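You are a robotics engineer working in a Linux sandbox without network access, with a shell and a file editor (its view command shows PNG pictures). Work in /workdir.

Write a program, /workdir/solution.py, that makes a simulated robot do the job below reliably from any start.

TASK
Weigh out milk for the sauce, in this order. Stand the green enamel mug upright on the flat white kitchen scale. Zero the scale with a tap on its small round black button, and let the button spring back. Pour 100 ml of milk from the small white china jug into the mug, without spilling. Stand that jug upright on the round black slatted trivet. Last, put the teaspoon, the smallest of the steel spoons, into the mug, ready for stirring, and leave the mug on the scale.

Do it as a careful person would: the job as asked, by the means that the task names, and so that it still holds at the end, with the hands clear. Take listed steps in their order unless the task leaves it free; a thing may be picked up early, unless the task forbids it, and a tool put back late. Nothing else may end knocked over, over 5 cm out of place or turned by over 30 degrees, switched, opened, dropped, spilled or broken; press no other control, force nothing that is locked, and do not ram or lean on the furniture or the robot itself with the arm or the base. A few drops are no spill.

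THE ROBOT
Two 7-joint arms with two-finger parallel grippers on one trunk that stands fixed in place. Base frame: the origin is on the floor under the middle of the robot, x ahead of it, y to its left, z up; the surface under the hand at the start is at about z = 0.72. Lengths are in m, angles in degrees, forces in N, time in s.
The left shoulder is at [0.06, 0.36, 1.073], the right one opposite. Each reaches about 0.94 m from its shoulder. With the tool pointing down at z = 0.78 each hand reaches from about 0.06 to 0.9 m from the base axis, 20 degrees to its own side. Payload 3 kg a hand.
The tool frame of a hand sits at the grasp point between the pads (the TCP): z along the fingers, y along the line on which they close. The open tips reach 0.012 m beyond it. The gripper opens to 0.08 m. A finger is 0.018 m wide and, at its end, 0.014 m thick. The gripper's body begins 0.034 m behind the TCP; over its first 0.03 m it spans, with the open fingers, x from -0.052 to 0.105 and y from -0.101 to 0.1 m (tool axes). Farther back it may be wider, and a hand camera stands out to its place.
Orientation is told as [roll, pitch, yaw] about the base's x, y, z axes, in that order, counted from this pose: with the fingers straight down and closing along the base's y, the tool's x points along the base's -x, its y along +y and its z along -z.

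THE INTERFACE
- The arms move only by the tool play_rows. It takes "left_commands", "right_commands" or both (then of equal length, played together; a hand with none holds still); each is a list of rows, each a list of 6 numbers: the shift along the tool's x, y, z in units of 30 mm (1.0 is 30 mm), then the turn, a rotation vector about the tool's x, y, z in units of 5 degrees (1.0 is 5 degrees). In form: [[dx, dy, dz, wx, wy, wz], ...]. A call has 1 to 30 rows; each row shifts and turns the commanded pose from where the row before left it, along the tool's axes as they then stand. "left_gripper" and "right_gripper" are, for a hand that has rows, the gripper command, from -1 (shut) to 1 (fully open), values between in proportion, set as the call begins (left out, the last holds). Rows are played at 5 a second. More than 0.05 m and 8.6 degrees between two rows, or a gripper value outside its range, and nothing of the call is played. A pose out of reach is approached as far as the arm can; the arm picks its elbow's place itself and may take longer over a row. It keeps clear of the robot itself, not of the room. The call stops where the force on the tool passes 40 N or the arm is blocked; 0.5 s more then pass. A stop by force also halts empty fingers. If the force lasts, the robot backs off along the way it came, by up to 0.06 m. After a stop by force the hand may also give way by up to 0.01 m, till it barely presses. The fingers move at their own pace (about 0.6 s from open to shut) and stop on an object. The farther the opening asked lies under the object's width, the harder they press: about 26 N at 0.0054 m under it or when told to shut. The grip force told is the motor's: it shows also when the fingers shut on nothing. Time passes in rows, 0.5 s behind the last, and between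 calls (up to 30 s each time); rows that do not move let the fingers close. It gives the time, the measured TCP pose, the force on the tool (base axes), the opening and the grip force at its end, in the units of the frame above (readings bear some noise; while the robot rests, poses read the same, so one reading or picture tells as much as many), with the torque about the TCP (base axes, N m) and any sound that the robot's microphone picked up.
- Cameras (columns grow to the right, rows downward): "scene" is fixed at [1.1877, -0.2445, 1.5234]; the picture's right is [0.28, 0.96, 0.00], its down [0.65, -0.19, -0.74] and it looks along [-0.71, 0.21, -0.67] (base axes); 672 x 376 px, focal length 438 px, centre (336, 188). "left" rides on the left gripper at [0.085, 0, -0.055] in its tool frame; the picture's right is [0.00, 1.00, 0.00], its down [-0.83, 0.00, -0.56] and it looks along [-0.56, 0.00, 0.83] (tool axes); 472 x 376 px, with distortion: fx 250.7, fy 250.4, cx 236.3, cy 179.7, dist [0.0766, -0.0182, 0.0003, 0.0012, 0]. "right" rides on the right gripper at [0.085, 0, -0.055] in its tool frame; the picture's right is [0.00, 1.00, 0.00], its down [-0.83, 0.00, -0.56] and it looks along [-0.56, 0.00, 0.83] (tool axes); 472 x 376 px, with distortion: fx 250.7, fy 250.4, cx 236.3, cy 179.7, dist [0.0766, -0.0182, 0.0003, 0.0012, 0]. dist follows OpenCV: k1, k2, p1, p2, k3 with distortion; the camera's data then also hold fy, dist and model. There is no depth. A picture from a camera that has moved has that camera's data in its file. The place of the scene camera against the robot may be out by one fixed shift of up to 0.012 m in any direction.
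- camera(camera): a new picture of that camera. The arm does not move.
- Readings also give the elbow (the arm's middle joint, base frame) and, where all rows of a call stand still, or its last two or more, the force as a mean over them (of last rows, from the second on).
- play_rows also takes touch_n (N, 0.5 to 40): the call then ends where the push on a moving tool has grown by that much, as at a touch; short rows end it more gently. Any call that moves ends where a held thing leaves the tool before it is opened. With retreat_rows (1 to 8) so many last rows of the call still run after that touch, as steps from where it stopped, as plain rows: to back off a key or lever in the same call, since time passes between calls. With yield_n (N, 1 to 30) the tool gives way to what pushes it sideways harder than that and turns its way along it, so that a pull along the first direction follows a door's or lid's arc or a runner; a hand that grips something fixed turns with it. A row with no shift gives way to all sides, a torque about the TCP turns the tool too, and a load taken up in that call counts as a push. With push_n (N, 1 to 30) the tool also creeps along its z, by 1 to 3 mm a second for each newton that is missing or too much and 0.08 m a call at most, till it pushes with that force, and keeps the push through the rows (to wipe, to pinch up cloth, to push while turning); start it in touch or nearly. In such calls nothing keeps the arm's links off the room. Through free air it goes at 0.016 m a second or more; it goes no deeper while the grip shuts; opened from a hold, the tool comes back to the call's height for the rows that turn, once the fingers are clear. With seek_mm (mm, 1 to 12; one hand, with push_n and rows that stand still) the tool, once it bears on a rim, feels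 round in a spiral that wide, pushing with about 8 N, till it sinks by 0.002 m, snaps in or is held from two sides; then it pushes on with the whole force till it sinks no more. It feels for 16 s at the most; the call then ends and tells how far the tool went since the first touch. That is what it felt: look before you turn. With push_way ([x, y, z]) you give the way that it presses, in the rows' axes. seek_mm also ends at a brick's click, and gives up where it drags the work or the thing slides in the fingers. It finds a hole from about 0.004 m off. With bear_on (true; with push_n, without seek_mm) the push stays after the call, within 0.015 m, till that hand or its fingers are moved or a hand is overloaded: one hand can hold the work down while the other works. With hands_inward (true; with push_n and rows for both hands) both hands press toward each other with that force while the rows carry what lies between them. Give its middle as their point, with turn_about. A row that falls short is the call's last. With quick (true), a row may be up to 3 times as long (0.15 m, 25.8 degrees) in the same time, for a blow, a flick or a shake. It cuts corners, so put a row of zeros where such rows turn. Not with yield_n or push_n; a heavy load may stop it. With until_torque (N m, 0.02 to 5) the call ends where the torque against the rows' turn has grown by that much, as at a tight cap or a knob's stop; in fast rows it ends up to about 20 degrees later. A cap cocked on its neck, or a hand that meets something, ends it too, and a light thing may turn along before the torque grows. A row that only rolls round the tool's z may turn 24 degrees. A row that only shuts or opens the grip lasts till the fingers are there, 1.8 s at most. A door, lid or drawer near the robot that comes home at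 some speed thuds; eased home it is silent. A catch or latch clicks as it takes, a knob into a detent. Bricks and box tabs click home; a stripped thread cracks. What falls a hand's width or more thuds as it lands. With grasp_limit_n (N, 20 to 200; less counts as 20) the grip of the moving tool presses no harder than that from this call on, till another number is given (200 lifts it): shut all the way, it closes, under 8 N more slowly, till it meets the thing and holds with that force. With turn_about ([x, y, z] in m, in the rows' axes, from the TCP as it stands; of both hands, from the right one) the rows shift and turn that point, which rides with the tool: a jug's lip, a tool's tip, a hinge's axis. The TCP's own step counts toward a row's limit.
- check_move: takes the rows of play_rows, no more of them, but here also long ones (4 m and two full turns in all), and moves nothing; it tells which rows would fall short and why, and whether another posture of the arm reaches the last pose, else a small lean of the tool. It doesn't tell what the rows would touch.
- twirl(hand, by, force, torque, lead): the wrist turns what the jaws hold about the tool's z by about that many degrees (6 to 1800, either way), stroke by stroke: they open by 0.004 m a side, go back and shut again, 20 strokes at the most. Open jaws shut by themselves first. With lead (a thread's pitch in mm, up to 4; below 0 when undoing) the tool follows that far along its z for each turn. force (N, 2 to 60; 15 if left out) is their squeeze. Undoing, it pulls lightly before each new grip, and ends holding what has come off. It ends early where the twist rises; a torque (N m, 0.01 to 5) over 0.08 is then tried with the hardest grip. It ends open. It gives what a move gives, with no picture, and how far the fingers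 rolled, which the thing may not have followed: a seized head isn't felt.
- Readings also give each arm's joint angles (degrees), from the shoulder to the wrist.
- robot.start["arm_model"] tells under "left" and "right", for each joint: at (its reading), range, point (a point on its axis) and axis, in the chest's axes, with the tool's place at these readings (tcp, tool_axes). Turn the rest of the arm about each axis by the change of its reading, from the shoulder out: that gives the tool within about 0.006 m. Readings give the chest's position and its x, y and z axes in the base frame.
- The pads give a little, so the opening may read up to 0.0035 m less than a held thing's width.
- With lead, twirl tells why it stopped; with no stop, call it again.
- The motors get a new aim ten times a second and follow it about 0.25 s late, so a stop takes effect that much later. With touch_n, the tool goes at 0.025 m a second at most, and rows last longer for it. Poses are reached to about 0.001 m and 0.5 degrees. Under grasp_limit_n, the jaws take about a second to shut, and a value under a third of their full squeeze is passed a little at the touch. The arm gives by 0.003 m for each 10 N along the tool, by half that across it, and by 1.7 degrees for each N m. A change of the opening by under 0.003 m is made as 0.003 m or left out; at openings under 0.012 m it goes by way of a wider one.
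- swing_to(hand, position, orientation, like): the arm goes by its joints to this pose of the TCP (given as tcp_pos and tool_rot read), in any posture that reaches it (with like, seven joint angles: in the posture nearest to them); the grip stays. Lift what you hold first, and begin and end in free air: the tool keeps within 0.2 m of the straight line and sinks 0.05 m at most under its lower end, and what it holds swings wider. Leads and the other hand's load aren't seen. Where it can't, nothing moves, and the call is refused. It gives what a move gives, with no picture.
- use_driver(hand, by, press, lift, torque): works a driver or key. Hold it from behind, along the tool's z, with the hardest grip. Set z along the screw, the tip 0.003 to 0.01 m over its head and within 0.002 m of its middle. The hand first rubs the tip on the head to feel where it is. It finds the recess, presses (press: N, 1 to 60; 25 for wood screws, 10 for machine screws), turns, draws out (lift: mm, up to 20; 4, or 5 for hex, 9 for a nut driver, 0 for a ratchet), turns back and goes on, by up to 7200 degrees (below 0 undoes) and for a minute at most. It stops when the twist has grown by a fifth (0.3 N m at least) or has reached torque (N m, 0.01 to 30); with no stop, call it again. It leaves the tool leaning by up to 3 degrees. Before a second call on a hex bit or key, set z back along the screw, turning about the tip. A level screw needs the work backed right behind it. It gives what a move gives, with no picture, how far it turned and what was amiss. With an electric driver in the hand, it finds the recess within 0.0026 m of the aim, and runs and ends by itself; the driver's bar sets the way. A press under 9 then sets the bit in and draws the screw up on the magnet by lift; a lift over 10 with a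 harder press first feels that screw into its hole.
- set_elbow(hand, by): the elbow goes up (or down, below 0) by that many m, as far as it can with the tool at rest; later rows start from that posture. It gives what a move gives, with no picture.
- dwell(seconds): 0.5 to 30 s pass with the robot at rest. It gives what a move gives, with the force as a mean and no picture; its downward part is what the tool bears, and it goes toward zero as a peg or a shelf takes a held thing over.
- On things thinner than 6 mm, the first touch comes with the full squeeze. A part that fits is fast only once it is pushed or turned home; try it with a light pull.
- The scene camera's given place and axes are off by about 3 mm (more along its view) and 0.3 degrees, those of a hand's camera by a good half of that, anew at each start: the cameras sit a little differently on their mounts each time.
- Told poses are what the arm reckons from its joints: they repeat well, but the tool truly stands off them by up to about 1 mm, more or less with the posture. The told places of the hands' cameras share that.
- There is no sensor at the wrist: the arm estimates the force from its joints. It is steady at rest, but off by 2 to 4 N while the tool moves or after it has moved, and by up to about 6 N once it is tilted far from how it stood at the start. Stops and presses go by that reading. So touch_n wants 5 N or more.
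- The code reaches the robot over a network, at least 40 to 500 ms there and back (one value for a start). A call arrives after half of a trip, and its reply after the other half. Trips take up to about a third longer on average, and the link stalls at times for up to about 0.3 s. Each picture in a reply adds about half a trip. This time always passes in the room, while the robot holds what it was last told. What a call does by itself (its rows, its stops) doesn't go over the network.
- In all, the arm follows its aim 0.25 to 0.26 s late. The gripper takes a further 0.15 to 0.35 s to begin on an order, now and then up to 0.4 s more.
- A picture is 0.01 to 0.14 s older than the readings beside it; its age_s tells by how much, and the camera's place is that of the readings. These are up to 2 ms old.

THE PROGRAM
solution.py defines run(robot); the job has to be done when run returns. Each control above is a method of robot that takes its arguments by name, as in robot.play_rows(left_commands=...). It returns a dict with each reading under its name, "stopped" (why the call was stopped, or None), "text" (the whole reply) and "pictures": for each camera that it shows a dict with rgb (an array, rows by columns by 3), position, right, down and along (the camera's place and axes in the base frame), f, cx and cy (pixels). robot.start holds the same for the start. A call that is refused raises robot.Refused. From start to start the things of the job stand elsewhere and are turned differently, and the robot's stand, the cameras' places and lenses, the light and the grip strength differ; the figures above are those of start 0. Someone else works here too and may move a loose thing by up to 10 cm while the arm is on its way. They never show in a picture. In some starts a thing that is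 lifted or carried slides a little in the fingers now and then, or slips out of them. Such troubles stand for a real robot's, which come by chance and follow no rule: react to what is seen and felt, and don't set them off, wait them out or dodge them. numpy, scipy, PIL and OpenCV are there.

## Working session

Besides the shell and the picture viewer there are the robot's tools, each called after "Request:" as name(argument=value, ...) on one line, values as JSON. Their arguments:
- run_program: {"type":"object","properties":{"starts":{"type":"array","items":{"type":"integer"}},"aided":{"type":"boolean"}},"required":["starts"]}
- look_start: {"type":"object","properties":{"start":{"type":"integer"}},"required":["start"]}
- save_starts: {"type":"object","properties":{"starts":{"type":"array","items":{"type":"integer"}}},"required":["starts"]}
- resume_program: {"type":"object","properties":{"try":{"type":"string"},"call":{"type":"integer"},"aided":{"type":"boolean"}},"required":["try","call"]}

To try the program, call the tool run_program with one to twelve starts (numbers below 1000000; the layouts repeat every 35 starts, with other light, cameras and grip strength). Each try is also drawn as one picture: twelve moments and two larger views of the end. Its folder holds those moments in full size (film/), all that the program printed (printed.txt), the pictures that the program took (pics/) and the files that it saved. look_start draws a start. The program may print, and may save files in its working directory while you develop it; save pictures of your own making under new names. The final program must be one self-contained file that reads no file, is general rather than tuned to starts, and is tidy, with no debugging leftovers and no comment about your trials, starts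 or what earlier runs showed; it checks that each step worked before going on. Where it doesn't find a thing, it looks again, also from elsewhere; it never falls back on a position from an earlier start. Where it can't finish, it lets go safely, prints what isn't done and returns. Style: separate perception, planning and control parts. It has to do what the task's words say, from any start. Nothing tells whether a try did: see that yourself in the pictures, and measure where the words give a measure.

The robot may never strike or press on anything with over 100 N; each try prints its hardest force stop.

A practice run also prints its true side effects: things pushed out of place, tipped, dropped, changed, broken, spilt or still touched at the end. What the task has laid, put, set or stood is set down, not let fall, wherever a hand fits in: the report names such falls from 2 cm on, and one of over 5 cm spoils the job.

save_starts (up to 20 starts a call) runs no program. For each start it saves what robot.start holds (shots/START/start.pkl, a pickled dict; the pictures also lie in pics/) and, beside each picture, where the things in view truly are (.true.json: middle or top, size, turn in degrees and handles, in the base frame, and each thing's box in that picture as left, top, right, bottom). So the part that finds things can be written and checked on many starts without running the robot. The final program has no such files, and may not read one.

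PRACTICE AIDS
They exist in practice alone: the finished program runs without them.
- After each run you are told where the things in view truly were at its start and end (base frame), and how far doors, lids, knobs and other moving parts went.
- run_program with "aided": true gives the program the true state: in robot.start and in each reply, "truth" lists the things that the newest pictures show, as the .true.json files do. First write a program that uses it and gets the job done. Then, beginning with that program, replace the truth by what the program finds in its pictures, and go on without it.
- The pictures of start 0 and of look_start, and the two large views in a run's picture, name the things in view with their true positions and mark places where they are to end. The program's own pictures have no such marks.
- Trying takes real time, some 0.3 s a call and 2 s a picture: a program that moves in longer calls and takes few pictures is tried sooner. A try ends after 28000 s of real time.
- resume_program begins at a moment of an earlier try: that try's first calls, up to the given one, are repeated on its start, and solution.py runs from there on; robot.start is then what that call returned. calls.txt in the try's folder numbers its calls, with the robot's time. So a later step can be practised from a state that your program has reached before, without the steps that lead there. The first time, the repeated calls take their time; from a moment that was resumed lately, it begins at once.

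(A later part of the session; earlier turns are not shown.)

```bash
cd /workdir && cat src/b2_relief.py src/b3_display.py src/b4_scene.py src/d1_rig.py
```

```text
class Relief:
    """Heights of what stands on the table, and where its top is bare."""

    CELL = 0.005
    CORNER = np.array([0.1, -0.8])
    SHAPE = (200, 320)
    places = np.dstack([*(np.indices(SHAPE) * CELL + CORNER[:, None, None]), np.zeros(SHAPE)])

    def __init__(self, heights, clear):
        self.heights, self.clear = heights, clear

    @classmethod
    def cells(cls, points):
        index = np.round((np.asarray(points)[..., :2] - cls.CORNER) / cls.CELL).astype(int)
        return tuple(np.moveaxis(np.clip(index, 0, np.array(cls.SHAPE) - 1), -1, 0))

    def with_things(self, things):
        """A copy that also holds the given things, with sloping margins around everything."""
        heights, clear = self.heights.copy(), self.clear.copy()
        for kind, pose in sorted(things.items(), key=lambda item: item[1][2]):
            local = (self.places - pose[:3] * [1, 1, 0]) @ axes(make_pose((0, 0, 0), yaw=pose[5]))
            for x, radius, top in FOOTPRINTS[kind]:
                inside = np.hypot(local[..., 0] - x, local[..., 1]) < radius
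                heights[inside], clear[inside] = pose[2] + top, False
        offsets = np.hypot(*(np.indices((9, 9)) - 4)) * self.CELL
        return Relief(ndimage.grey_dilation(heights, structure=-4 * np.maximum(0, offsets - 0.003)), clear)

    def gap(self, points):
        """Least height of the points over what is under them."""
        return (points[:, 2] - self.heights[self.cells(points)]).min()

    def highest(self, a, b, half_width):
        """The greatest height near the straight way from a to b."""
        line = a[:2] + np.linspace(0, 1, 25)[:, None] * (b[:2] - a[:2])
        around = np.vstack([ring(share * half_width, 0, 32)[:, :2] for share in (0, 0.3, 0.55, 0.8, 1)])
        return self.heights[self.cells(line[:, None] + around)].max()

    def free_spots(self, radius):
        """Places on a coarse grid with bare table all around."""
        room = ndimage.distance_transform_edt(ndimage.binary_closing(self.clear)) * self.CELL
        return self.places[::8, ::8][room[::8, ::8] > radius] + TABLE * UP


class Carver:
    """Builds the relief of the clutter: the space through which no view sees bare table."""

    LEVELS = TABLE + np.arange(0.0, 0.091, 0.01)

    def __init__(self, views, things):
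        ground = Relief.places + TABLE * UP
        shown = sum(view.sample(view.tones, ground)[..., 3] > 0.999 for view in views)
        bare = sum(view.sample(view.wood * view.tones[..., 3], ground) > 0.5 for view in views)
        broad = ndimage.binary_opening(bare > 0.74 * shown, iterations=5)
        parts = ndimage.label(broad)[0]
        largest = np.argwhere(parts == np.bincount(parts[broad], minlength=1).argmax())
        hull = cv2.convexHull(largest[:, ::-1].astype(np.int32))
        self.top = cv2.fillConvexPoly(np.zeros(Relief.SHAPE, np.uint8), hull, 1) > 0
        self.inland = ndimage.binary_erosion(np.maximum.accumulate(self.top), iterations=8, border_value=1)
        self.free, self.filled = np.zeros((2, len(self.LEVELS), *Relief.SHAPE))
        for view in views:
            self.add(view, things)

    def add(self, view, things):
        verdicts = view.verdicts(things)
        for free, filled, z in zip(self.free, self.filled, self.LEVELS):
            points = Relief.places + z * UP
            behind = view.origin + (points - view.origin) * (view.origin[2] - TABLE) / max(view.origin[2] - z, 0.01)
            votes = view.sample(verdicts, points)
            free += votes < -0.9
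            filled += (votes > 0.1) & self.inland[Relief.cells(behind)]

    def relief(self):
        solid = (self.filled > 1 + 3 * self.free) & self.inland
        heights = np.where(solid, self.LEVELS[:, None, None] + 0.01, TABLE).max(0)
        heights = ndimage.grey_opening(heights, 3)
        return Relief(heights, self.top & (self.filled[0] <= 1.5 * self.free[0]) & (heights <= TABLE))


class Display:
    """Reads the scale by matching its display against drawings of all the numbers it may show."""

    VALUES = np.arange(-20, 400)
    PIXEL, SHAPE, LEEWAY = 0.0005, (44, 112), 11
    UNIT, BASELINE = 0.000202, -0.0052  # of the glyphs' coordinates
    # Each glyph's width and its strokes, as x, y, x, y, ...
    GLYPHS = {
        "0": (55.6, [28, 64, 41, 57, 45, 34, 41, 12, 28, 5, 15, 12, 11, 34, 15, 57, 28, 64]),
        "1": (55.6, [12, 51, 30, 63], [30, 63, 30, 6], [11, 5, 48, 5]),
        "2": (55.6, [11, 52, 17, 61, 28, 64, 39, 60, 43, 50, 38, 38, 25, 27, 14, 16, 10, 6], [10, 5, 47, 5]),
        "3": (55.6, [11, 53, 17, 61, 28, 64, 39, 61, 43, 51, 38, 41, 24, 36],
              [24, 35, 39, 31, 45, 20, 39, 8, 28, 5, 16, 8, 10, 17]),
        "4": (55.6, [39, 5, 39, 64], [36, 63, 7, 20], [7, 19, 50, 19]),
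        "5": (55.6, [45, 63, 15, 63], [15, 63, 13, 35], [13, 35, 29, 41, 41, 36, 45, 23, 40, 9, 28, 5, 16, 8, 11, 15]),
        "6": (55.6, [43, 57, 30, 64, 17, 58, 11, 40, 11, 25, 16, 10, 29, 5, 41, 10, 45, 22, 41, 35, 29, 40, 12, 31]),
        "7": (55.6, [9, 63, 45, 63], [45, 62, 32, 40, 24, 21, 22, 5]),
        "8": (55.6, [28, 37, 15, 42, 12, 52, 17, 62, 28, 65, 39, 62, 44, 52, 41, 42, 28, 37],
              [28, 36, 14, 31, 10, 20, 15, 8, 28, 4, 41, 8, 46, 20, 42, 31, 28, 36]),
        "9": (55.6, [12, 12, 26, 5, 39, 11, 45, 29, 45, 44, 39, 59, 27, 64, 15, 59, 10, 46, 15, 33, 26, 28, 44, 37]),
        "g": (61.1, [46, 36, 28, 49, 15, 42, 11, 27, 15, 12, 28, 5, 46, 18],
              [48, 48, 48, 24, 47, 1, 43, -11, 31, -16, 19, -14, 14, -8]),
        "-": (33.3, [10, 26, 24, 26]),
        " ": (27.8,),
    }

    def __init__(self):
        curves = {sign: [CubicSpline(np.linspace(0, 1, len(s) // 2), np.reshape(s, (-1, 2)))(np.linspace(0, 1, 30))
                         for s in strokes] for sign, (_, *strokes) in self.GLYPHS.items()}
        self.patterns = self._normalised(np.array([self._drawing(f"{value} g", curves) for value in self.VALUES]))

    def _drawing(self, text, curves):
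        fine = self.PIXEL / 4
        canvas = np.zeros(np.multiply(self.SHAPE, 4), np.uint8)
        pen = np.array([-sum(self.GLYPHS[sign][0] for sign in text) / 2, self.BASELINE / self.UNIT])
        for sign in text:
            lines = [(pen + curve) * [1, -1] * self.UNIT / fine + np.divide(canvas.shape[::-1], 2) for curve in curves[sign]]
            cv2.polylines(canvas, [line.astype(np.int32) for line in lines], False, 255, round(12 * self.UNIT / fine))
            pen[0] += self.GLYPHS[sign][0]
        small = cv2.resize(canvas, self.SHAPE[::-1], interpolation=cv2.INTER_AREA)
        return cv2.GaussianBlur(small.astype(np.float32), (0, 0), 1.3)

    @staticmethod
    def _normalised(images):
        rows = images.reshape(-1, images.shape[-2] * images.shape[-1])
        rows = rows - rows.mean(1, keepdims=True)
        return rows / np.maximum(np.linalg.norm(rows, axis=1, keepdims=True), 1e-6)

    def read(self, view, scale):
        """The grams shown, or None if the display is not legible."""
        shape = np.add(self.SHAPE, 2 * self.LEEWAY)
        down, right = (np.indices(shape) - (shape[:, None, None] - 1) / 2) * self.PIXEL
        grey = view.sample(view.rgb, to_world(scale, SCALE_DISPLAY + np.dstack([-down, -right, 0 * down]))).mean(2)
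        ink = 1 - grey / np.maximum(ndimage.grey_closing(grey, 13), 1)
        windows = self._normalised(np.lib.stride_tricks.sliding_window_view(ink, self.SHAPE))
        scores = (windows @ self.patterns.T).max(0)
        return int(self.VALUES[scores.argmax()]) if scores.max() > 0.85 else None


class Scene:
    """What is known about the things of the job and the clutter around them."""

    # Least scores at which a fit is believed, and at which no better one is sought.
    LIKELY = {"mug": 0.36, "jug": 0.45, "spoon": 0.5, "scale": 0.5, "trivet": 0.45}
    SURE = {"mug": 0.5, "jug": 0.7, "spoon": 0.72, "scale": 0.7, "trivet": 0.65}

    def __init__(self):
        self.things = {}
        self.missing = ["scale", "trivet", "mug", "jug", "spoon"]
        self.carver = None

    def find_missing(self, views):
        """Search the whole table for the missing things."""
        self.missing = [kind for kind in self.missing if not self._adopt(kind, self._search(kind, views))]
        if not self.missing and self.carver is None:
            self.carver = Carver(views, self.things)

    def track(self, kind, view):
        """Find a thing again at or near its last place; tell whether the view shows it."""
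        sighting = fit(kind, [view], self.things[kind])
        if sighting.score < self.SURE[kind]:
            nearby = self._search(kind, [view], centre=self.things[kind][:2], half=(0.16, 0.16), count=4)
            sighting = nearby if nearby.score > sighting.score + 0.04 else sighting
        return self._adopt(kind, sighting)

    def carries(self, base, pose):
        """Whether something at this pose stands on the scale or the trivet."""
        return flat_distance(pose, self.things[base]) < 0.075

    def relief(self, without=None):
        return self.carver.relief().with_things({kind: pose for kind, pose in self.things.items() if kind != without})

    def _search(self, kind, views, **box):
        sighting = search(kind, views, **box)
        for base, height in (("scale", SCALE_HEIGHT), ("trivet", TRIVET_HEIGHT)):
            if kind in SOLIDS and base in self.things and sighting.score > 0 and self.carries(base, sighting.pose):
                return search(kind, views, TABLE + height, sighting.pose[:2], (0.05, 0.05), 2)
        return sighting

    def _adopt(self, kind, sighting):
        if sighting.score >= self.LIKELY[kind]:
            self.things[kind] = sighting.pose
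        return sighting.score >= self.LIKELY[kind]


# ======================================================================================
# Control
# ======================================================================================

class Rig:
    """The robot's controls in terms of hand poses."""

    ROW_TIME = 0.2
    MAX_ROWS = 30

    def __init__(self, robot):
        self.robot = robot
        self.readings = dict(robot.start)
        self.aims = {side: self.pose(side) for side in SIDES}

    def pose(self, side):
        return np.r_[self.readings[f"{side}_tcp_pos"], self.readings[f"{side}_tool_rot"]]

    def joints(self, side):
        return np.radians(self.readings[f"{side}_joint angles"])

    def width(self, side):
        return self.readings[f"{side}_gripper_width"]

    def time(self):
        return self.readings["t"]

    def _call(self, control, **arguments):
        reply = getattr(self.robot, control)(**arguments)
        self.readings.update(reply)
        return reply

    def picture(self, side):
        return self._call("camera", camera=side)["pictures"][side]

    def wait(self, seconds):
        self._call("dwell", seconds=seconds)

    def swing(self, side, pose, joints):
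        """Go by the joints to a pose in the given posture; tell whether the hand got there."""
        try:
            self._call("swing_to", hand=side, position=pose[:3].tolist(), orientation=wrap(pose[3:]).tolist(),
                       like=np.degrees(joints).tolist())
        except self.robot.Refused:
            return False
        self.aims[side] = self.pose(side)
        return np.linalg.norm(self.aims[side][:3] - pose[:3]) < 0.01

    def set_opening(self, side, opening):
        self._call("play_rows", **{f"{side}_commands": [[0.0] * 6] * 4, f"{side}_gripper": self._order(opening)})
        return self.width(side)

    def move(self, side, *poses, speed=0.2, spin=40.0, opening=None, **guards):
        """Go through the poses, easing into and out of each leg; tell whether it ran to its end."""
        if opening is not None:
            guards[f"{side}_gripper"] = self._order(opening)
        path = unwrapped([self.aims[side], *poses])
        calls = [[]]
        for start, end in zip(path, path[1:]):
            for leg in self._legs(start, end, speed, spin):
                if len(calls[-1]) + len(leg) > self.MAX_ROWS:
                    calls.append([])
                calls[-1] += leg
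        return all(self._play(side, steps, guards) for steps in calls)

    def tap(self, side, depth, force):
        """Go down slowly till the push has grown by the force, and back off in the same call."""
        sinks = [*np.arange(0.001, depth, 0.001), depth - 0.008, depth - 0.016]
        self._play(side, [raised(self.aims[side], -sink) for sink in sinks], {"touch_n": force, "retreat_rows": 2})

    def _legs(self, start, end, speed, spin):
        change = end - start
        rows = max(np.linalg.norm(change[:3]) / speed, np.abs(change[3:]).sum() / spin) / self.ROW_TIME
        parts = max(1, int(np.ceil(rows / (self.MAX_ROWS - 3))))
        count = int(np.ceil(rows / parts)) + (2 if rows > 1.5 else 1)
        pace = np.minimum(np.minimum(np.arange(count), np.arange(count)[::-1]) + 1, 3)
        shares = np.cumsum(pace) / pace.sum()
        return [[start + change * (part + share) / parts for share in shares] for part in range(parts)]

    def _play(self, side, steps, guards):
        rows = []
        for before, after in zip([self.aims[side]] + steps, steps):
            tool = axes(before) @ TOOL_AXES
            turn = Rotation.from_matrix(tool.T @ axes(after) @ TOOL_AXES).as_rotvec(degrees=True)
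            rows.append(np.r_[(after[:3] - before[:3]) @ tool / 0.03, turn / 5].tolist())
        stopped = self._call("play_rows", **{f"{side}_commands": rows}, **guards)["stopped"]
        reached = self.pose(side)
        miss, skew = np.linalg.norm(reached[:3] - steps[-1][:3]), angle_between(reached, steps[-1])
        self.aims[side] = reached if stopped or miss > 0.0035 or skew > 1.5 else steps[-1]
        return not stopped and miss < 0.008 and skew < 4

    @staticmethod
    def _order(opening):
        return float(np.clip(2 * opening / FULL_OPENING - 1, -1, 1))
```

```bash
cd /workdir && cat src/c_plan.py
```

```text
# ======================================================================================
# Planning
# ======================================================================================

TRAVEL_HEIGHT = 1.0  # free moves of an empty hand begin and end this high
HOVER = 0.10  # the height over its aim from which a hand takes a close look
CLUTTER_TOP = TABLE + 0.105  # the arm's links stay above this
# Spheres (x, y, z, radius) that enclose a hand and its wrist.
HAND_SPHERES = np.array(
    [(0, y, z, 0.036) for y in (-0.085, -0.043, 0, 0.043, 0.085) for z in (0.055, 0.092)]
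    + [(0.035, 0, 0.062, 0.032), (-0.087, 0, 0.06, 0.028), (-0.05, 0, 0.08, 0.016),
       (0, 0.048, 0.008, 0.024), (0, -0.048, 0.008, 0.024), (0, 0, 0.14, 0.06), (0, 0, 0.215, 0.056)])
LINK_RADII = np.array([0.06, 0.055, 0.055, 0.08, 0.065, 0.065, 0.08, 0.07])
ARM_RADII = np.r_[HAND_SPHERES[:, 3], LINK_RADII]

Option = namedtuple("Option", "cost path choice")  # a path of hand poses and what it stands for
Plan = namedtuple("Plan", "cost side path joints choice")
Grip = namedtuple("Grip", "cost hand opening widths")  # hand pose in the thing's frame; widths that mean a hold
Goal = namedtuple("Goal", "cost poses")  # the thing's poses from its arrival on


class Arm:
    """Kinematics of one arm, for many postures (rows of joint angles in radians) at once."""

    def __init__(self, model, chest, chest_axes):
        self.rest = np.radians(model["at"])
        self.low, self.high = np.radians(model["range"]).T
        self.points = np.array(model["point"]) @ chest_axes + chest
        self.spins = np.array(model["axis"]) @ chest_axes
        self.spins /= np.linalg.norm(self.spins, axis=1, keepdims=True)
        self.tcp = np.array(model["tcp"]) @ chest_axes + chest
        self.hand_axes = (np.array(model["tool_axes"]) @ chest_axes).T @ TOOL_AXES
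        self.cross = np.array([np.cross(np.eye(3), spin) for spin in self.spins])
        self.shoulder = self.points[1]
        self.outward = np.sign(self.shoulder[1])

    def frames(self, joints):
        """TCP, hand axes, and each joint's point and axis."""
        turn, shift = np.tile(np.eye(3), (len(joints), 1, 1)), np.zeros((len(joints), 3))
        points, spins = np.empty((2, len(joints), 7, 3))
        for i, cross in enumerate(self.cross):
            points[:, i], spins[:, i] = turn @ self.points[i] + shift, turn @ self.spins[i]
            angle = (joints[:, i] - self.rest[i])[:, None, None]
            turn = turn @ (np.eye(3) + np.sin(angle) * cross + (1 - np.cos(angle)) * (cross @ cross))
            shift = points[:, i] - turn @ self.points[i]
        return turn @ self.tcp + shift, turn @ self.hand_axes, points, spins

    def solve(self, joints, poses, rounds, damping):
        """Move each posture toward its pose by the least joint motion; also give the error left."""
        target = axes(poses)
        for _ in range(rounds):
            tcp, hand, points, spins = self.frames(joints)
            twist = Rotation.from_matrix(target @ hand.transpose(0, 2, 1)).as_rotvec()
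            error = np.hstack([poses[:, :3] - tcp, 0.3 * twist])
            jacobian = np.concatenate([np.cross(spins, tcp[:, None] - points), 0.3 * spins], 2)
            gram = jacobian.transpose(0, 2, 1) @ jacobian + damping ** 2 * np.eye(6)
            step = (jacobian @ np.linalg.solve(gram, error[..., None]))[..., 0]
            step *= 0.4 / np.maximum(np.abs(step).max(1, keepdims=True), 0.4)
            joints = np.clip(joints + step, self.low, self.high)
        return joints, np.abs(error).max(1)

    def postures(self, poses):
        """Distinct postures that reach the poses, and the index of the pose that each reaches."""
        seeds = np.radians([(-swivel * 0.8, 20, swivel, 110, forearm, 40, wrist) for swivel, forearm, wrist
                            in product((0, -35, 35, -75, 75), (0, -110, 110), (-140, -45, 50))])
        owner = np.repeat(np.arange(len(poses)), len(seeds))
        joints = np.tile(seeds, (len(poses), 1))
        joints[:, 0] += self.spins[0, 2] * np.radians(bearing((poses[owner, :3] - self.shoulder).T))
        joints, error = self.solve(joints, poses[owner], 20, 0.02)
        joints, owner = joints[error < 1e-3], owner[error < 1e-3]
        keep = np.unique(np.c_[owner, np.round(joints[:, ::2] / 0.5)], axis=0, return_index=True)[1]
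        return joints[keep], owner[keep]

    def spheres(self, joints):
        """Centres of the spheres that enclose hand and arm, in the order of ARM_RADII."""
        tcp, hand, points, spins = self.frames(joints)
        elbow, wrist, across = points[:, 3], points[:, 4], 0.07 * spins[:, 5]
        links = [wrist, wrist + across, wrist - across]
        links += [wrist + share * (elbow - wrist) for share in (0.25, 0.5, 0.75, 1)]
        links.append((elbow + self.shoulder) / 2)
        return np.hstack([tcp[:, None] + HAND_SPHERES[:, :3] @ hand.transpose(0, 2, 1), np.stack(links, 1)])

    def entry(self, pose):
        """Where a path to the pose begins: high above it, at an easy distance from the shoulder."""
        distance = flat_distance(pose, self.shoulder)
        outward = (np.clip(distance, 0.38, 0.74) - distance) * heading(bearing(pose[:3] - self.shoulder))
        return at_height(pose, max(pose[2], TRAVEL_HEIGHT)) + np.r_[outward, 0, 0, 0]

    def stretch(self, poses):
        """Least distance from the shoulder to the wrist with the hand at these poses."""
        up = axes(poses)[..., 2]
        gap = self.shoulder - poses[..., :3] - 0.207 * up
        along = (gap * up).sum(-1)
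        return np.hypot(along, np.linalg.norm(gap - along[..., None] * up, axis=-1) - 0.088)

    def strain(self, joints, others):
        """Cost of postures: joint limits, a straight elbow, and nearness to room and other arm."""
        def excess(value, free, span):
            return np.maximum(0, (value - free) / span) ** 2

        centres = self.spheres(joints)
        links, elbow = centres[:, -len(LINK_RADII):], centres[:, -2]
        slack = np.degrees(np.minimum(joints - self.low, self.high - joints).min(1))
        gap = (np.linalg.norm(centres[:, 4::2, None] - others, axis=3)
               - ARM_RADII[4::2, None] - ARM_RADII).min((1, 2))
        side = elbow[:, 1] * self.outward
        return (excess(-slack, -18, 5) + excess(-np.degrees(joints[:, 3]), -55, 8)
                + excess(-(links[..., 2] - LINK_RADII).min(1), -CLUTTER_TOP - 0.02, 0.007)
                + excess(-gap, -0.04, 0.012) + excess(side, 0.52, 0.035)
                + excess(-side - np.maximum(elbow[:, 0], 0), -0.26, 0.03)
                + 0.3 * excess(np.abs(side - abs(self.shoulder[1])), 0, 0.2)
                + excess(-elbow[:, 2], -self.shoulder[2] - 0.06, 0.04))


def leg_steps(paths, step=0.05, turn=12.0):
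    change = np.abs(np.diff(paths, axis=-2))
    steps = np.maximum(np.linalg.norm(change[..., :3], axis=-1) / step, change[..., 3:].max(-1) / turn)
    return np.maximum(1, np.ceil(steps.reshape(-1, steps.shape[-1]).max(0))).astype(int)


class Planner:
    """Chooses grips, paths and postures for the two arms."""

    MAX_STRETCH = 0.7155
    MAX_STRAIN = 9.0

    def __init__(self, start):
        chest, chest_axes = np.array(start["chest position"]), np.array(start["chest axes"])
        self.arms = {side: Arm(start["arm_model"][side], chest, chest_axes) for side in SIDES}
        self.shoulders = [arm.shoulder for arm in self.arms.values()]
        self.parks = {side: self.rank(side, [Option(0, np.array([self.park_pose(side)] * 2), None)],
                                      np.full((len(ARM_RADII), 3), 9.0))[0] for side in SIDES}

    def park_pose(self, side):
        outward = self.arms[side].outward
        return make_pose((0.36, 0.45 * outward, 1.13), roll=-20 * outward, pitch=14)

    def parked_other(self, side):
        other = other_side(side)
        return self.arms[other].spheres(self.parks[other].joints[:1])[0]

    def rank(self, side, options, others=None, joints=None, limit=40):
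        """The options that the arm can follow, best first, each with its postures on the way.

        With joints the paths go on from that posture; otherwise the first posture is chosen too.
        """
        arm = self.arms[side]
        others = self.parked_other(side) if others is None else others
        if not options:
            return []
        paths = np.array([option.path for option in options])
        stretch = arm.stretch(paths).max(1)
        costs = np.array([option.cost for option in options])
        order = np.argsort(costs + 150 * np.maximum(0, stretch - 0.70))
        order = order[stretch[order] < self.MAX_STRETCH]
        for first in range(0, min(len(order), 8 * limit), limit):
            batch = order[first:first + limit]
            if joints is None:
                start, owner = arm.postures(paths[batch, 0])
            else:
                start, owner = np.tile(joints, (len(batch), 1)), np.arange(len(batch))
            owner, strain, tracks = self._follow(arm, start, batch[owner], paths, others, joints is None)
            plans = {}
            for i in np.argsort(costs[owner] + strain):
                option = options[owner[i]]
                plans.setdefault(owner[i], Plan(option.cost + strain[i], side, option.path, tracks[i], option.choice))
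            if plans:
                return list(plans.values())
        return []

    def _follow(self, arm, joints, owner, paths, others, free_start):
        """Track the paths as the robot does and keep the postures that get through."""
        if not len(owner):
            return owner, np.zeros(0), None
        worst = arm.strain(joints, others)
        allowed = np.full(len(owner), self.MAX_STRAIN) if free_start else np.maximum(self.MAX_STRAIN, worst + 2)
        tracks = joints[:, None]
        for leg, steps in enumerate(leg_steps(paths[np.unique(owner)])):
            for share in np.arange(1, steps + 1) / steps:
                poses = paths[owner, leg] * (1 - share) + paths[owner, leg + 1] * share
                joints, error = arm.solve(joints, poses, 3, 0.005)
                worst = np.maximum(worst, arm.strain(joints, others))
                keep = (error < 0.002) & (worst < allowed)
                joints, owner, worst, allowed, tracks = (a[keep] for a in (joints, owner, worst, allowed, tracks))
                if not len(owner):
                    return owner, worst, None
            tracks = np.hstack([tracks, joints[:, None]])
        return owner, worst, tracks

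    def can_swing(self, side, start, end, others):
        """Whether the straight way between two postures stays high and clear of the other arm."""
        arm = self.arms[side]
        centres = arm.spheres(np.linspace(start, end, 15))
        gaps = np.linalg.norm(centres[:, :, None] - others, axis=3) - ARM_RADII[:, None] - ARM_RADII
        lowest = (centres[..., 2] - ARM_RADII).min(1)
        return (gaps.min() > 0.01 and lowest.min() > min(CLUTTER_TOP + 0.08, lowest[[0, -1]].min() - 0.01)
                and (np.abs(centres[..., 1]) + ARM_RADII).max() < 0.76)

    def hauls(self, kind, thing, grips, goals, relief):
        """Plans, for either arm, for taking a thing from where it lies to one of the goals."""
        plans, grasps = [], [compose(thing, grip.hand) for grip in grips]
        for side, arm in self.arms.items():
            approaches = [Option(grip.cost, np.array([arm.entry(grasp), raised(grasp, HOVER), grasp]), grip)
                          for grip, grasp in zip(grips, grasps)]
            options = []
            for approach in self.rank(side, approaches, limit=80)[:12 if kind == "mug" else 5]:
                grip = approach.choice
                options += [Option(grip.cost + cost, unwrapped([*approach.path, *path]), grip)
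                            for goal in goals(side, grip.hand)
                            for cost, path in carry_paths(kind, thing, grip.hand, goal, relief)]
            plans += self.rank(side, options)
        return sorted(plans, key=lambda plan: plan.cost)

    def stopovers(self, onward, thing, relief):
        """Goals on the bare table from which the onward plans exist, each at the cost of those."""
        def remoteness(spot):
            return flat_distance(spot, thing) + 3 * max(flat_distance(spot, arm.shoulder) for arm in self.arms.values())

        spots, goals = [], []
        for spot in sorted(relief.free_spots(0.085), key=remoteness):
            if len(spots) < 4 and len(goals) < 8 and all(flat_distance(spot, other) > 0.1 for other in spots):
                spots.append(spot)
                for yaw in range(0, 360, 60):
                    goals += [standing_goal(spot, yaw, plan.cost) for plan in onward(make_pose(spot, yaw=yaw))[:1]]
        return goals

    def deliver(self, side, kind, hand, hold, joints, goals, relief):
        """Plans for taking a thing that is in the hand to one of the goals."""
        thing = compose(hand, invert(hold))
        options = [Option(cost, unwrapped([hand] + path), goal)
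                   for goal in goals for cost, path in carry_paths(kind, thing, hold, goal, relief)]
        return self.rank(side, options, joints=joints)

    def look(self, side, target, turns, distance=0.24):
        """Plans for a view of the target from above."""
        toward = bearing(target - self.arms[side].shoulder)
        options = []
        for turn, slant in product(turns, (10, 22, 34, 46)):
            pose = view_pose(target, toward + turn, slant, distance)
            pose = at_height(pose, max(pose[2], CLUTTER_TOP + 0.06))
            options.append(Option(abs(turn) / 80 + slant / 30, np.array([self.arms[side].entry(pose), pose]), None))
        return self.rank(side, options)

    def watch(self, pour, scale, mug):
        """Plans for the other hand to see the display, unhidden, all through a pour."""
        side, pourer = other_side(pour.side), self.arms[pour.side]
        tracks = pourer.spheres(pour.joints[-len(POUR_TILTS) - 1:])
        blockers = np.vstack([tracks.reshape(-1, 3), to_world(mug, [(0, 0, 0.02), (0, 0, 0.06), (0.055, 0, 0.045)])])
        radii = np.r_[np.tile(ARM_RADII, len(tracks)), 0.047, 0.049, 0.027]
        display = to_world(scale, SCALE_DISPLAY)
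        corners = to_world(scale, SCALE_DISPLAY + np.array(list(product((-1, 1), (-1, 1), (0,)))) * [*DISPLAY_HALF, 0])
        options = []
        for around, slant, distance in product(range(0, 360, 15), (20, 30, 40, 50, 58), (0.17, 0.21, 0.25, 0.30)):
            back = heading(around) * np.sin(np.radians(slant)) + UP * np.cos(np.radians(slant))
            rays = (display + distance * back - corners)[:, None]
            offsets = blockers - corners[:, None]
            nearest = np.clip((offsets * rays).sum(2) / (rays ** 2).sum(2), 0, 1)[..., None] * rays
            view_gap = (np.linalg.norm(offsets - nearest, axis=2) - radii).min()
            if view_gap < 0.004:
                continue
            for spin, aside in product(range(0, 360, 45), (0, 20)):
                pose = view_pose(display, around + 180, slant, distance, spin, aside)
                centres = to_world(pose, HAND_SPHERES[:, :3])
                gap = (np.linalg.norm(centres[:, None] - blockers, axis=2) - radii - HAND_SPHERES[:, 3:]).min()
                if gap > 0.03 and (centres[:, 2] - HAND_SPHERES[:, 3]).min() > CLUTTER_TOP and tilt_of(pose) < 72:
                    away = pose + np.r_[0.07 * heading(bearing(pose[:3] - mug[:3])) + 0.07 * UP, 0, 0, 0]
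                    cost = (12 * distance / np.cos(np.radians(slant)) + 40 * max(0, 0.06 - gap)
                            + 60 * max(0, 0.015 - view_gap) + tilt_of(pose) / 60)
                    options.append(Option(cost, np.array([self.arms[side].entry(away), away, pose]), None))
        arm = self.arms[side]
        return [plan for plan in self.rank(side, options, tracks[0])
                if (np.linalg.norm(arm.spheres(plan.joints[-1:])[0][:, None] - blockers, axis=2)
                    - radii - ARM_RADII[:, None]).min() > 0.02]

    def tap(self, side, scale, relief):
        """Plans for pressing the scale's button with the shut fingertips."""
        button = to_world(scale, SCALE_BUTTON)
        toward = bearing(button - self.arms[side].shoulder)
        options = []
        for yaw, pitch, roll in product(range(-180, 180, 10), (-14, 0, 14, 28), (-18, -11, 0, 11, 18)):
            pose = make_pose((0, 0, 0), roll, pitch, yaw)
            tip = np.array([0.006 * np.sign(pitch), -0.008 * np.sign(roll), -FINGER_REACH])
            pose[:3] = button - axes(pose) @ tip
            gap = relief.gap(to_world(raised(pose, -0.003), HAND_BODY))
            cost = (abs(wrap(yaw - toward)) / 120 + abs(pitch) / 20 + abs(roll) / 20
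                    + 150 * max(0, 0.012 - gap) + 400 * max(0, -gap))
            options.append(Option(cost, np.array([self.arms[side].entry(pose), pose]), None))
        return self.rank(side, options)


def other_side(side):
    return SIDES[1 - SIDES.index(side)]


def view_pose(target, yaw, slant, distance, spin=0, aside=0):
    """Hand pose whose camera sees the target along a line slanted from the vertical toward yaw.

    The camera is spun about that line, and tipped so that the target shows aside of the fingers.
    """
    line = axes(make_pose((0, 0, 0), pitch=-slant, yaw=yaw))
    hand = line @ axes(make_pose((0, 0, 0), pitch=CAMERA_SLANT - aside, yaw=spin))
    return pose_from(target + distance * line[:, 2] - hand @ CAMERA_PLACE, hand)


def carry_paths(kind, thing, hold, goal, relief):
    """Hand paths that lift a thing over what is in the way to a goal, turning it either way round."""
    arrival = goal.poses[0]
    floor = relief.highest(thing, arrival, 0.11 if kind == "spoon" else 0.085) + 0.02
    shortest = wrap(arrival[5] - thing[5])
    ending = [compose(pose, hold) for pose in goal.poses]
    for turn in (shortest, shortest - 360 * np.sign(shortest)):
        if abs(turn) < 335:
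            way = []
            for share in (0, 0.5, 1):
                pose = make_pose(thing[:3] + share * (arrival[:3] - thing[:3]), 0, share * arrival[4], thing[5] + share * turn)
                way.append(compose(raised(pose, max(0, floor - to_world(pose, SOLIDS[kind])[:, 2].min())), hold))
            yield goal.cost + abs(turn) / 150, way + ending


def crowding(relief, hand, opening, fingers=True):
    """Cost of a hand pose for coming near the things around it."""
    points = np.vstack([HAND_BODY, finger_points(opening)]) if fingers else HAND_BODY
    gap = relief.gap(to_world(hand, points))
    return 100 * max(0, 0.008 - gap) + 400 * max(0, -gap)


def mug_grips(mug, relief):
    """Pinches of the mug's wall from above, away from the handle."""
    grips = []
    for around, quarter, pitch in product(range(60, 301, 30), (-90, 90), (0, -20, 20)):
        hand = make_pose((MUG_WALL - 0.001) * heading(around) + (MUG_HEIGHT - 0.016) * UP, 0, pitch, around + quarter)
        cost = abs(pitch) / 15 + (quarter < 0) * 0.01 + crowding(relief, compose(mug, hand), 0.04)
        grips.append(Grip(cost, hand, 0.04, (0.0015, 0.009)))
    return grips


def jug_grips(jug, relief):
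    """The neck from above, with the camera over the handle; the jug hangs under this grip."""
    return [Grip(0, make_pose((0, 0, 0.0865)), FULL_OPENING, (0.057, 0.0625))]


def spoon_grips(spoon, relief, places=(-0.046,), leans=(0, 10, 20, 30)):
    """Pinches across the spoon at the given places, with the fingertips just off the table."""
    grips = []
    for x, lean, facing, roll in product(places, leans, (0, 180), (0, -8, 8)):
        width = 2 * np.interp(x, *SPOON_PROFILE.T[:2])
        hand = make_pose((x - FINGER_REACH * np.sin(np.radians(lean)), 0, 0), roll, -lean * np.cos(np.radians(facing)), facing)
        hand[2] = 0.0005 - to_world(hand, finger_points(width))[:, 2].min()
        cost = (abs(lean - 15) / 25 + abs(roll) / 4 + 20 * abs(x - places[0]) + 0.8 * (facing == 0)
                + crowding(relief, compose(spoon, hand), width + 0.022, False))
        grips.append(Grip(cost, hand, width + 0.022, (max(0.001, width - 0.006), width + 0.004)))
    return grips


def any_spoon_grips(spoon, relief):
    return spoon_grips(spoon, relief, (-0.02, -0.046, 0.0, 0.046), (-20, -10, 0, 10, 20, 30))


# The grips that serve the job, and those that will do for shifting a thing on the table.
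GRIPS = {"mug": (mug_grips, mug_grips), "jug": (jug_grips, jug_grips), "spoon": (spoon_grips, any_spoon_grips)}


def standing_goal(position, yaw, cost=0.0):
    return Goal(cost, [make_pose(position + 0.025 * UP, yaw=yaw), make_pose(position, yaw=yaw)])


def mug_goals(scale, shoulders):
    """On the pan within reach of a pour, with the handle away from the button and from the jug's side."""
    place = to_world(scale, SCALE_PAN - [0.008, 0, 0])
    shoulder = min(shoulders, key=lambda point: flat_distance(point, place))
    place += np.clip(flat_distance(shoulder, place) - 0.79, 0, 0.022) * heading(bearing(shoulder - place))
    return [standing_goal(place, scale[5] + turn, abs(turn - 120) / 60) for turn in (105, 120, 135)]


def trivet_goals(trivet):
    return [standing_goal(trivet[:3] + TRIVET_HEIGHT * UP, yaw) for yaw in range(0, 360, 20)]


POUR_TILTS = (22, 30, 38, 46, 56, 66, 76)
MAX_TILT = 82


def pour_pose(mug, yaw, tilt, hold):
    """The jug's pose with its lip over the mug, as low as jug and hand can go without touching."""
    pose = make_pose((0, 0, 0), pitch=tilt, yaw=yaw)
    lip = mug[:3] - np.interp(tilt, (22, 40), (0.002, 0.017)) * heading(yaw)
    pose[:3] = lip - axes(pose) @ JUG_LIP
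    points = to_world(pose, np.vstack([SOLIDS["jug"], to_world(hold, np.vstack([HAND_BODY, finger_points(0.06)]))]))
    outside = np.maximum(0, flat_distance(points.T, mug) - MUG_RIM - 0.005)
    return raised(pose, (mug[2] + MUG_HEIGHT + 0.011 - 2 * outside - points[:, 2]).max())


def pour_goals(mug, hold, shoulder):
    """Pours in the direction of the shoulder, which keeps the wrist within reach."""
    home = bearing(shoulder - mug[:3])
    goals = []
    for aside in range(-60, 61, 12):
        yaw = home + aside
        if abs(wrap(yaw + 180 - mug[5])) > 45:
            inward = np.clip(flat_distance(mug, shoulder) - 0.77, 0, 0.1) * heading(home)
            ready = make_pose(mug[:3] + inward + (MUG_HEIGHT + 0.022) * UP, yaw=yaw)
            goals.append(Goal((aside / 40) ** 2, [ready] + [pour_pose(mug, yaw, t, hold) for t in POUR_TILTS]))
    return goals


def spoon_goals(mug, hold):
    """Bowl down at the mug's bottom, handle slanting up over the opposite side of the rim."""
    goals = []
    hand = to_world(hold, np.vstack([HAND_BODY, finger_points(0.024)]))
    for slope in (56, 62, 68, 74):
        pose = make_pose((0, 0, 0), pitch=slope)
        points = to_world(pose, SOLIDS["spoon"])
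        sunk = points[points[:, 2] < points[:, 2].min() + MUG_HEIGHT]
        room = np.sqrt((MUG_WALL - 0.007) ** 2 - sunk[:, 1] ** 2)
        pose[:3] = (room - sunk[:, 0]).min(), 0, MUG_FLOOR + 0.002 - points[:, 2].min()
        around = to_world(pose, hand)
        gap = np.hypot(np.hypot(around[:, 0], around[:, 1]) - MUG_WALL, np.maximum(0, around[:, 2] - MUG_HEIGHT)).min()
        if gap > 0.009:
            inside = (slope - 56) / 12 + 100 * max(0, 0.015 - gap)
            for yaw in range(0, 360, 20):
                rest = compose(make_pose(mug[:3], yaw=yaw), pose)
                above = rest + np.r_[-0.022 * heading(yaw) + (MUG_HEIGHT + 0.012) * UP, 0, 0, 0]
                goals.append(Goal(inside, [above, rest]))
    return goals[:36]
```

```bash
cd /workdir && cat src/d2_work.py src/d3_job.py
```

```text
Load = namedtuple("Load", "side kind grip hold")  # hold: the hand's pose in the thing's frame, as last seen


class Worker:
    """Looks for things, takes them, carries them and sets them down, checking each move."""

    # Poses of the left hand, mirrored for the right one, from which the table is searched.
    STATIONS = [(0.45, 0.14, 1.06, 6, 22, 0), (0.56, 0.28, 1.02, 0, 30, 0), (0.42, 0.46, 1.02, 0, 38, 0),
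                (0.38, 0.16, 1.02, 0, 40, -30)]
    EASY = 5.0  # a haul that costs more is weighed against one with a stopover

    def __init__(self, robot):
        self.rig, self.planner, self.scene = Rig(robot), Planner(robot.start), Scene()
        self.things = self.scene.things
        self.load = None
        self.first_views = [self._view_of(side, robot.start["pictures"][side]) for side in SIDES]

    # Looking

    def _view_of(self, side, picture):
        return View(picture, self.rig.pose(side), self.rig.width(side))

    def view(self, side):
        """A new view from a hand, less what the load hides."""
        view = self._view_of(side, self.rig.picture(side))
        if self.load:
            view.hide({self.load.kind: self._carried()})
        return view

    def survey(self):
        """Look the table over, from more and more places, till nothing is missing."""
        views, self.first_views = self.first_views, []
        for side in SIDES:
            self.park(side)
        views += [self.view(side) for side in SIDES]
        for station in self.STATIONS:
            for side, arm in self.planner.arms.items():
                self.rig.move(side, np.multiply(station, [1, arm.outward, 1, arm.outward, 1, arm.outward]))
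                views.append(self.view(side))
                self.rig.move(side, self.planner.park_pose(side))
            self.scene.find_missing(views)
            if not self.scene.missing:
                return
        raise Unfinished("cannot find the " + " or the ".join(self.scene.missing))

    def confirm(self, kind, view, expected=None):
        """Make sure that a thing is where it was thought to be, and refine its pose."""
        expected = self.things[kind] if expected is None else expected
        if not self.scene.track(kind, view):
            self.scene.missing.append(kind)
            raise Setback(f"the {kind} is not in view")
        if not near(self.things[kind], expected, 0.014, 14):
            raise Setback(f"the {kind} is not where it was")

    def views_of(self, target):
        """Go to one view of the target after another."""
        side = min(SIDES, key=lambda side: flat_distance(target, self.planner.arms[side].shoulder))
        for turns in ((0, -25, 25), (45, 70), (-45, -70)):
            plans = self.planner.look(side, target, turns)
            if plans:
                self.rig.move(side, self.enter(plans).path[-1], opening=FULL_OPENING)
                yield self.view(side)

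    # Moving an empty hand

    def _spheres(self, side):
        return self.planner.arms[side].spheres(self.rig.joints(side)[None])[0]

    def _rise(self, side):
        pose = self.rig.aims[side]
        if pose[2] < TRAVEL_HEIGHT - 0.01:
            self.rig.move(side, at_height(pose, min(pose[2] + HOVER, TRAVEL_HEIGHT)), self.planner.arms[side].entry(pose))

    def _swing(self, plan, checked=True):
        side, joints = plan.side, plan.joints[0]
        if checked and not self.planner.can_swing(side, self.rig.joints(side), joints, self._spheres(other_side(side))):
            return False
        return self.rig.swing(side, plan.path[0], joints)

    def park(self, side):
        park = self.planner.parks[side]
        if np.abs(self.rig.joints(side) - park.joints[0]).max() > 0.15:
            self._rise(side)
            if not self._swing(park):
                self.rig.move(side, at_height(self.rig.aims[side], park.path[0][2]))
                if not self._swing(park, checked=False):
                    self.rig.move(side, at_height(self.rig.aims[side], park.path[0][2]), park.path[0])

    def enter(self, plans):
        """Swing to the start of the first plan that can be reached, and give that plan."""
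        for plan in plans[:8]:
            if not self.load:
                self.park(other_side(plan.side))
            self._rise(plan.side)
            if self._swing(plan):
                return plan
            self.park(plan.side)
            if self._swing(plan):
                return plan
        raise Unfinished("it is out of the arms' reach")

    # Handling things

    def bring(self, kind, goals, suits=lambda plan: True):
        """Bring a thing to the start of one of its goals, by way of a stopover if need be; give the plan."""
        relief = self.scene.relief(without=kind)
        proper_grips, any_grips = GRIPS[kind]

        def onward(thing):
            return self.planner.hauls(kind, thing, proper_grips(thing, relief), goals, relief)

        if self.load:
            plans = self._deliveries(goals) if self.holds_well() else []
            plan = next(filter(suits, plans), None)
            if plan:
                return self._carry(plan)
            self.set_aside(self.planner.stopovers(onward, self._carried(), relief))
        thing = self.things[kind]
        plans = onward(thing)
        if not plans or plans[0].cost > self.EASY:
            stops = self.planner.stopovers(onward, thing, relief)
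            detours = self.planner.hauls(kind, thing, any_grips(thing, relief), lambda *_: stops, relief)
            if detours and (not plans or detours[0].cost + 2 < plans[0].cost):
                self._pick(kind, detours)
                self.set_aside(stops)
                plans = onward(self.things[kind])
        self._pick(kind, plans)
        plan = next(filter(suits, self._deliveries(goals) if self.holds_well() else []), None)
        if not plan:
            raise Setback(f"the {kind} has to be taken anew")
        return self._carry(plan)

    def _pick(self, kind, plans):
        plan = self.enter(plans)
        side, grip, planned = plan.side, plan.choice, self.things[kind]
        for height, speed in ((HOVER, 0.2), (0.035, 0.1)):
            above = raised(compose(self.things[kind], grip.hand), height)
            arrived = self.rig.move(side, above, speed=speed, opening=grip.opening)
            self.confirm(kind, self.view(side), planned)
            if not arrived:
                raise Setback(f"the hand did not get to the {kind}")
        grasp = compose(self.things[kind], grip.hand)
        self.rig.move(side, grasp, speed=0.025, touch_n=8)
        if not (near(self.rig.pose(side), grasp, 0.004, 3)
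                and grip.widths[0] <= self.rig.set_opening(side, 0) <= grip.widths[1]):
            self._let_go(side, grip.opening)
            raise Setback(f"the fingers missed the {kind}")
        self.load = Load(side, kind, grip, grip.hand)
        self.rig.move(side, raised(grasp, 0.014), speed=0.04)
        self.check_load()

    def _carried(self):
        return compose(self.rig.pose(self.load.side), invert(self.load.hold))

    def check_load(self):
        """Make sure that the load is still held, and see how it sits in the fingers."""
        side, kind, grip, hold = self.load
        view = self._view_of(side, self.rig.picture(side))
        self.things[kind] = self._carried()
        if self.rig.width(side) < 0.6 * grip.widths[0]:
            self.load = None
            self.scene.missing.append(kind)
            self._let_go(side, grip.opening)
            raise Setback(f"the {kind} slipped out")
        sighting = fit_hold(kind, view, self.rig.pose(side), hold)
        if sighting.score > Scene.LIKELY[kind]:
            self.load = self.load._replace(hold=sighting.pose)

    def holds_well(self):
        return near(self.load.hold, self.load.grip.hand, 0.009, 7 if self.load.kind == "jug" else 20)

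    def _deliveries(self, goals):
        side, kind, _, hold = self.load
        return self.planner.deliver(side, kind, self.rig.aims[side], hold, self.rig.joints(side),
                                    goals(side, hold), self.scene.relief(without=kind))

    def _carry(self, plan):
        way = plan.path[1:len(plan.path) - len(plan.choice.poses) + 1]
        arrived = self.rig.move(plan.side, *way, speed=0.1, spin=35)
        self.check_load()
        if not arrived:
            raise Setback(f"the {self.load.kind} did not get through")
        return plan

    def set_aside(self, stops=()):
        """Stand the load on the bare table: at one of the stops, or else at any free spot."""
        here = self._carried()
        spots = sorted(self.scene.relief(without=self.load.kind).free_spots(0.07), key=lambda spot: flat_distance(spot, here))
        anywhere = [standing_goal(spot, here[5] + turn, 10 * flat_distance(spot, here))
                    for spot, turn in product(spots[:20], (0, -45, 45))]
        plans = self._deliveries(lambda *_: stops) or self._deliveries(lambda *_: anywhere)
        if not plans:
            raise Unfinished(f"there is no place for the {self.load.kind}")
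        self.set_down(self._carry(plans[0]).choice.poses[-1])

    def over_base(self, plan, base):
        """The load's pose at its goal, after a last look at the thing that it goes on or into."""
        before = self.things[base]
        self.confirm(base, self.view(plan.side))
        return plan.choice.poses[-1] + np.r_[self.things[base][:3] - before[:3], 0, 0, 0]

    def set_down(self, rest):
        """Lower the load till it stands, let go, and see that it stands there."""
        side, kind, grip, hold = self.load
        self.rig.move(side, compose(raised(rest, 0.007), hold), speed=0.05)
        self.rig.move(side, compose(raised(rest, -0.003 if kind == "spoon" else -0.009), hold), speed=0.008, touch_n=6)
        self.release(rest, grip.opening)
        view = self.view(side)
        self.confirm(kind, view)
        self.scene.carver.add(view, self.things)

    def release(self, rest, opening):
        side, kind, _, _ = self.load
        self.load, self.things[kind] = None, rest
        self._let_go(side, opening)

    def _let_go(self, side, opening):
        self.rig.set_opening(side, opening)
        clear = compose(self.rig.aims[side], make_pose(0.035 * UP))
        self.rig.move(side, clear, raised(clear, HOVER - 0.035), speed=0.08)


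class Job:
    """The steps of the job, each checked before the next begins."""

    ATTEMPTS = 8
    GRAMS_PER_DEGREE = 5.5  # the most that a degree of tilt lets out
    RUN_ON = 2.0  # s for which milk goes on running at a steady tilt
    CUT_OFF = 0.8  # s from a picture till tilting back has stopped the flow

    def __init__(self, robot):
        self.worker, self.display = Worker(robot), Display()
        self.rig, self.planner, self.scene = self.worker.rig, self.worker.planner, self.worker.scene
        self.things = self.scene.things
        self.tap_force = 7.0
        self.milk = 0
        self.steps = {"stand the mug on the scale": self.stand_mug, "zero the scale": self.zero_scale,
                      "pour 100 ml of milk": self.pour_milk, "stand the jug on the trivet": self.stand_jug,
                      "put the teaspoon into the mug": self.put_spoon}

    def do(self):
        for name, step in list(self.steps.items()):
            self._persist(step)
            del self.steps[name]
            print("Done:", name)

    def _persist(self, step):
        for _ in range(self.ATTEMPTS):
            try:
                if self.scene.missing:
                    if self.worker.load:
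                        self.worker.set_aside()
                    self.worker.survey()
                return step()
            except Setback as setback:
                print(f"Trying again: {setback}.")
        raise Unfinished("it went wrong too often")

    def clear_hands(self):
        """Set down whatever is still held and take both hands away."""
        for _ in range(3):
            if self.worker.load:
                with suppress(Setback, Unfinished):
                    self.worker.set_aside()
        if self.worker.load:
            side, _, grip, _ = self.worker.load
            self.rig.move(side, at_height(self.rig.aims[side], TABLE), speed=0.025, touch_n=8)
            self.worker.release(None, grip.opening)
        for side in SIDES:
            self.worker.park(side)

    def _weigh(self):
        """Read the scale from above, where the mug is seen to stand on it."""
        for view in self.worker.views_of(to_world(self.things["scale"], SCALE_DISPLAY)):
            self.worker.confirm("scale", view)
            self.scene.carver.add(view, self.things)
            grams = self.display.read(view, self.things["scale"])
            if grams is not None:
                return grams
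        raise Unfinished("the scale's display cannot be read")

    def stand_mug(self):
        if self.worker.load or not self.scene.carries("scale", self.things["mug"]):
            plan = self.worker.bring("mug", lambda *_: mug_goals(self.things["scale"], self.planner.shoulders))
            self.worker.set_down(self.worker.over_base(plan, "scale"))
        if self._weigh() < 20:
            raise Setback("the scale does not bear the mug")

    def zero_scale(self):
        relief, planned = self.scene.relief(), self.things["scale"]
        plan = self.worker.enter(sorted((plan for side in SIDES for plan in self.planner.tap(side, planned, relief)),
                                        key=lambda plan: plan.cost))
        side, touch = plan.side, compose(invert(planned), plan.path[-1])
        self.rig.move(side, raised(plan.path[-1], HOVER), opening=0)
        self.worker.confirm("scale", self.worker.view(side))
        if self.rig.move(side, raised(compose(self.things["scale"], touch), 0.007), speed=0.07):
            self.rig.tap(side, 0.018, self.tap_force)
        self.rig.move(side, raised(self.rig.aims[side], HOVER - 0.01), speed=0.1)
        if abs(self._weigh()) > 1:
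            self.tap_force = min(self.tap_force + 4, 24)
            raise Setback("the scale does not show zero")

    def pour_milk(self):
        def goals(side, hold):
            arm = self.planner.arms[side]
            far = arm.stretch(make_pose(self.things["trivet"][:3] + 0.15 * UP)) > Planner.MAX_STRETCH
            return [goal._replace(cost=goal.cost + 3 * far) for goal in pour_goals(self.things["mug"], hold, arm.shoulder)]

        def watches(plan):
            return self.planner.watch(plan, self.things["scale"], self.things["mug"])

        pour = self.worker.bring("jug", goals, suits=watches)
        posts, observer = watches(pour), other_side(pour.side)
        while posts and self.milk < MILK_GRAMS - 3:
            if not self.worker.holds_well():
                raise Setback("the jug has slid in the fingers")
            post = self.worker.enter(posts)
            posts = [plan for plan in posts if np.linalg.norm(plan.path[-1][:3] - post.path[-1][:3]) > 0.04]
            try:
                self.rig.move(observer, *post.path[1:], speed=0.12, opening=FULL_OPENING)
                self._pour_watched(pour, observer)
            finally:
                self.rig.move(observer, *post.path[1::-1], speed=0.12)
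                self.worker.park(observer)
        if self.milk < MILK_GRAMS - 3:
            raise Setback("the pour could not be watched to its end")

    def _pour_watched(self, pour, observer):
        """Pour till the scale shows enough or can no longer be read, and right the jug."""
        ready = pour.choice.poses[0]
        if self._read_milk(observer) is None:
            return
        tilt = 0.0
        try:
            for _ in range(3):
                for tilt in self._tilts(observer, max(tilt, POUR_TILTS[0])):
                    self._tilt_jug(ready[5], tilt, 12)
                    self.worker.check_load()
                    if not self.worker.holds_well():
                        return
                tilt = max(tilt - 10, POUR_TILTS[0])
                self._tilt_jug(ready[5], tilt, 30)
                self.rig.wait(1.5)
                if self._read_milk(observer) is None or self.milk >= MILK_GRAMS - 3:
                    return
        finally:
            if self.worker.load:
                self._tilt_jug(ready[5], POUR_TILTS[0], 20)
                self.rig.move(pour.side, compose(ready, self.worker.load.hold), speed=0.06, spin=20)

    def _tilts(self, observer, tilt):
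        """The tilts to go through, in steps that shrink as the scale nears the mark."""
        readings = [(self.rig.time(), self.milk)]
        while tilt <= MAX_TILT:
            yield tilt
            if self._read_milk(observer) is None and self._read_milk(observer) is None:
                return
            readings.append((self.rig.time(), self.milk))
            seconds, grams = np.subtract(readings[-1], readings[-2])
            rate = max(0.0, grams / seconds)
            if self.milk + rate * self.CUT_OFF >= MILK_GRAMS - 1.5:
                return
            step = 0.7 * (MILK_GRAMS - self.milk - rate * self.RUN_ON) / self.GRAMS_PER_DEGREE
            tilt += np.clip(step, 0.5 if rate == 0 else 0, 3)
        raise Unfinished("the jug has run dry")

    def _tilt_jug(self, yaw, tilt, spin):
        side, _, _, hold = self.worker.load
        now = compose(self.rig.aims[side], invert(hold))[4]
        tilts = [step for step in POUR_TILTS if min(now, tilt) + 3 < step < max(now, tilt) - 3][::1 if tilt > now else -1]
        path = [compose(pour_pose(self.things["mug"], yaw, step, hold), hold) for step in tilts + [tilt]]
        self.rig.move(side, *path, speed=0.06, spin=spin)

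    def _read_milk(self, observer):
        """Update the weight of the milk from a believable reading and give it; else None."""
        grams = self.display.read(self.worker.view(observer), self.things["scale"])
        if grams is not None and -3 <= grams - self.milk <= 45:
            self.milk = grams
            return grams
        return None

    def stand_jug(self):
        if self.worker.load or not self.scene.carries("trivet", self.things["jug"]):
            plan = self.worker.bring("jug", lambda *_: trivet_goals(self.things["trivet"]))
            self.worker.set_down(self.worker.over_base(plan, "trivet"))

    def put_spoon(self):
        plan = self.worker.bring("spoon", lambda side, hold: spoon_goals(self.things["mug"], hold))
        rest = self.worker.over_base(plan, "mug")
        self.rig.move(plan.side, compose(rest, self.worker.load.hold), speed=0.025, touch_n=6)
        self.worker.release(rest, 0.024)
        if self._weigh() < self.milk + 5:
            self.scene.missing.append("spoon")
            raise Setback("the scale does not bear the spoon")


def run(robot):
    job = Job(robot)
    try:
        job.do()
    except (Unfinished, robot.Refused) as reason:
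        print(f"Stopped: {reason}. Not done: {'; '.join(job.steps)}.")
    finally:
        job.clear_hands()
```

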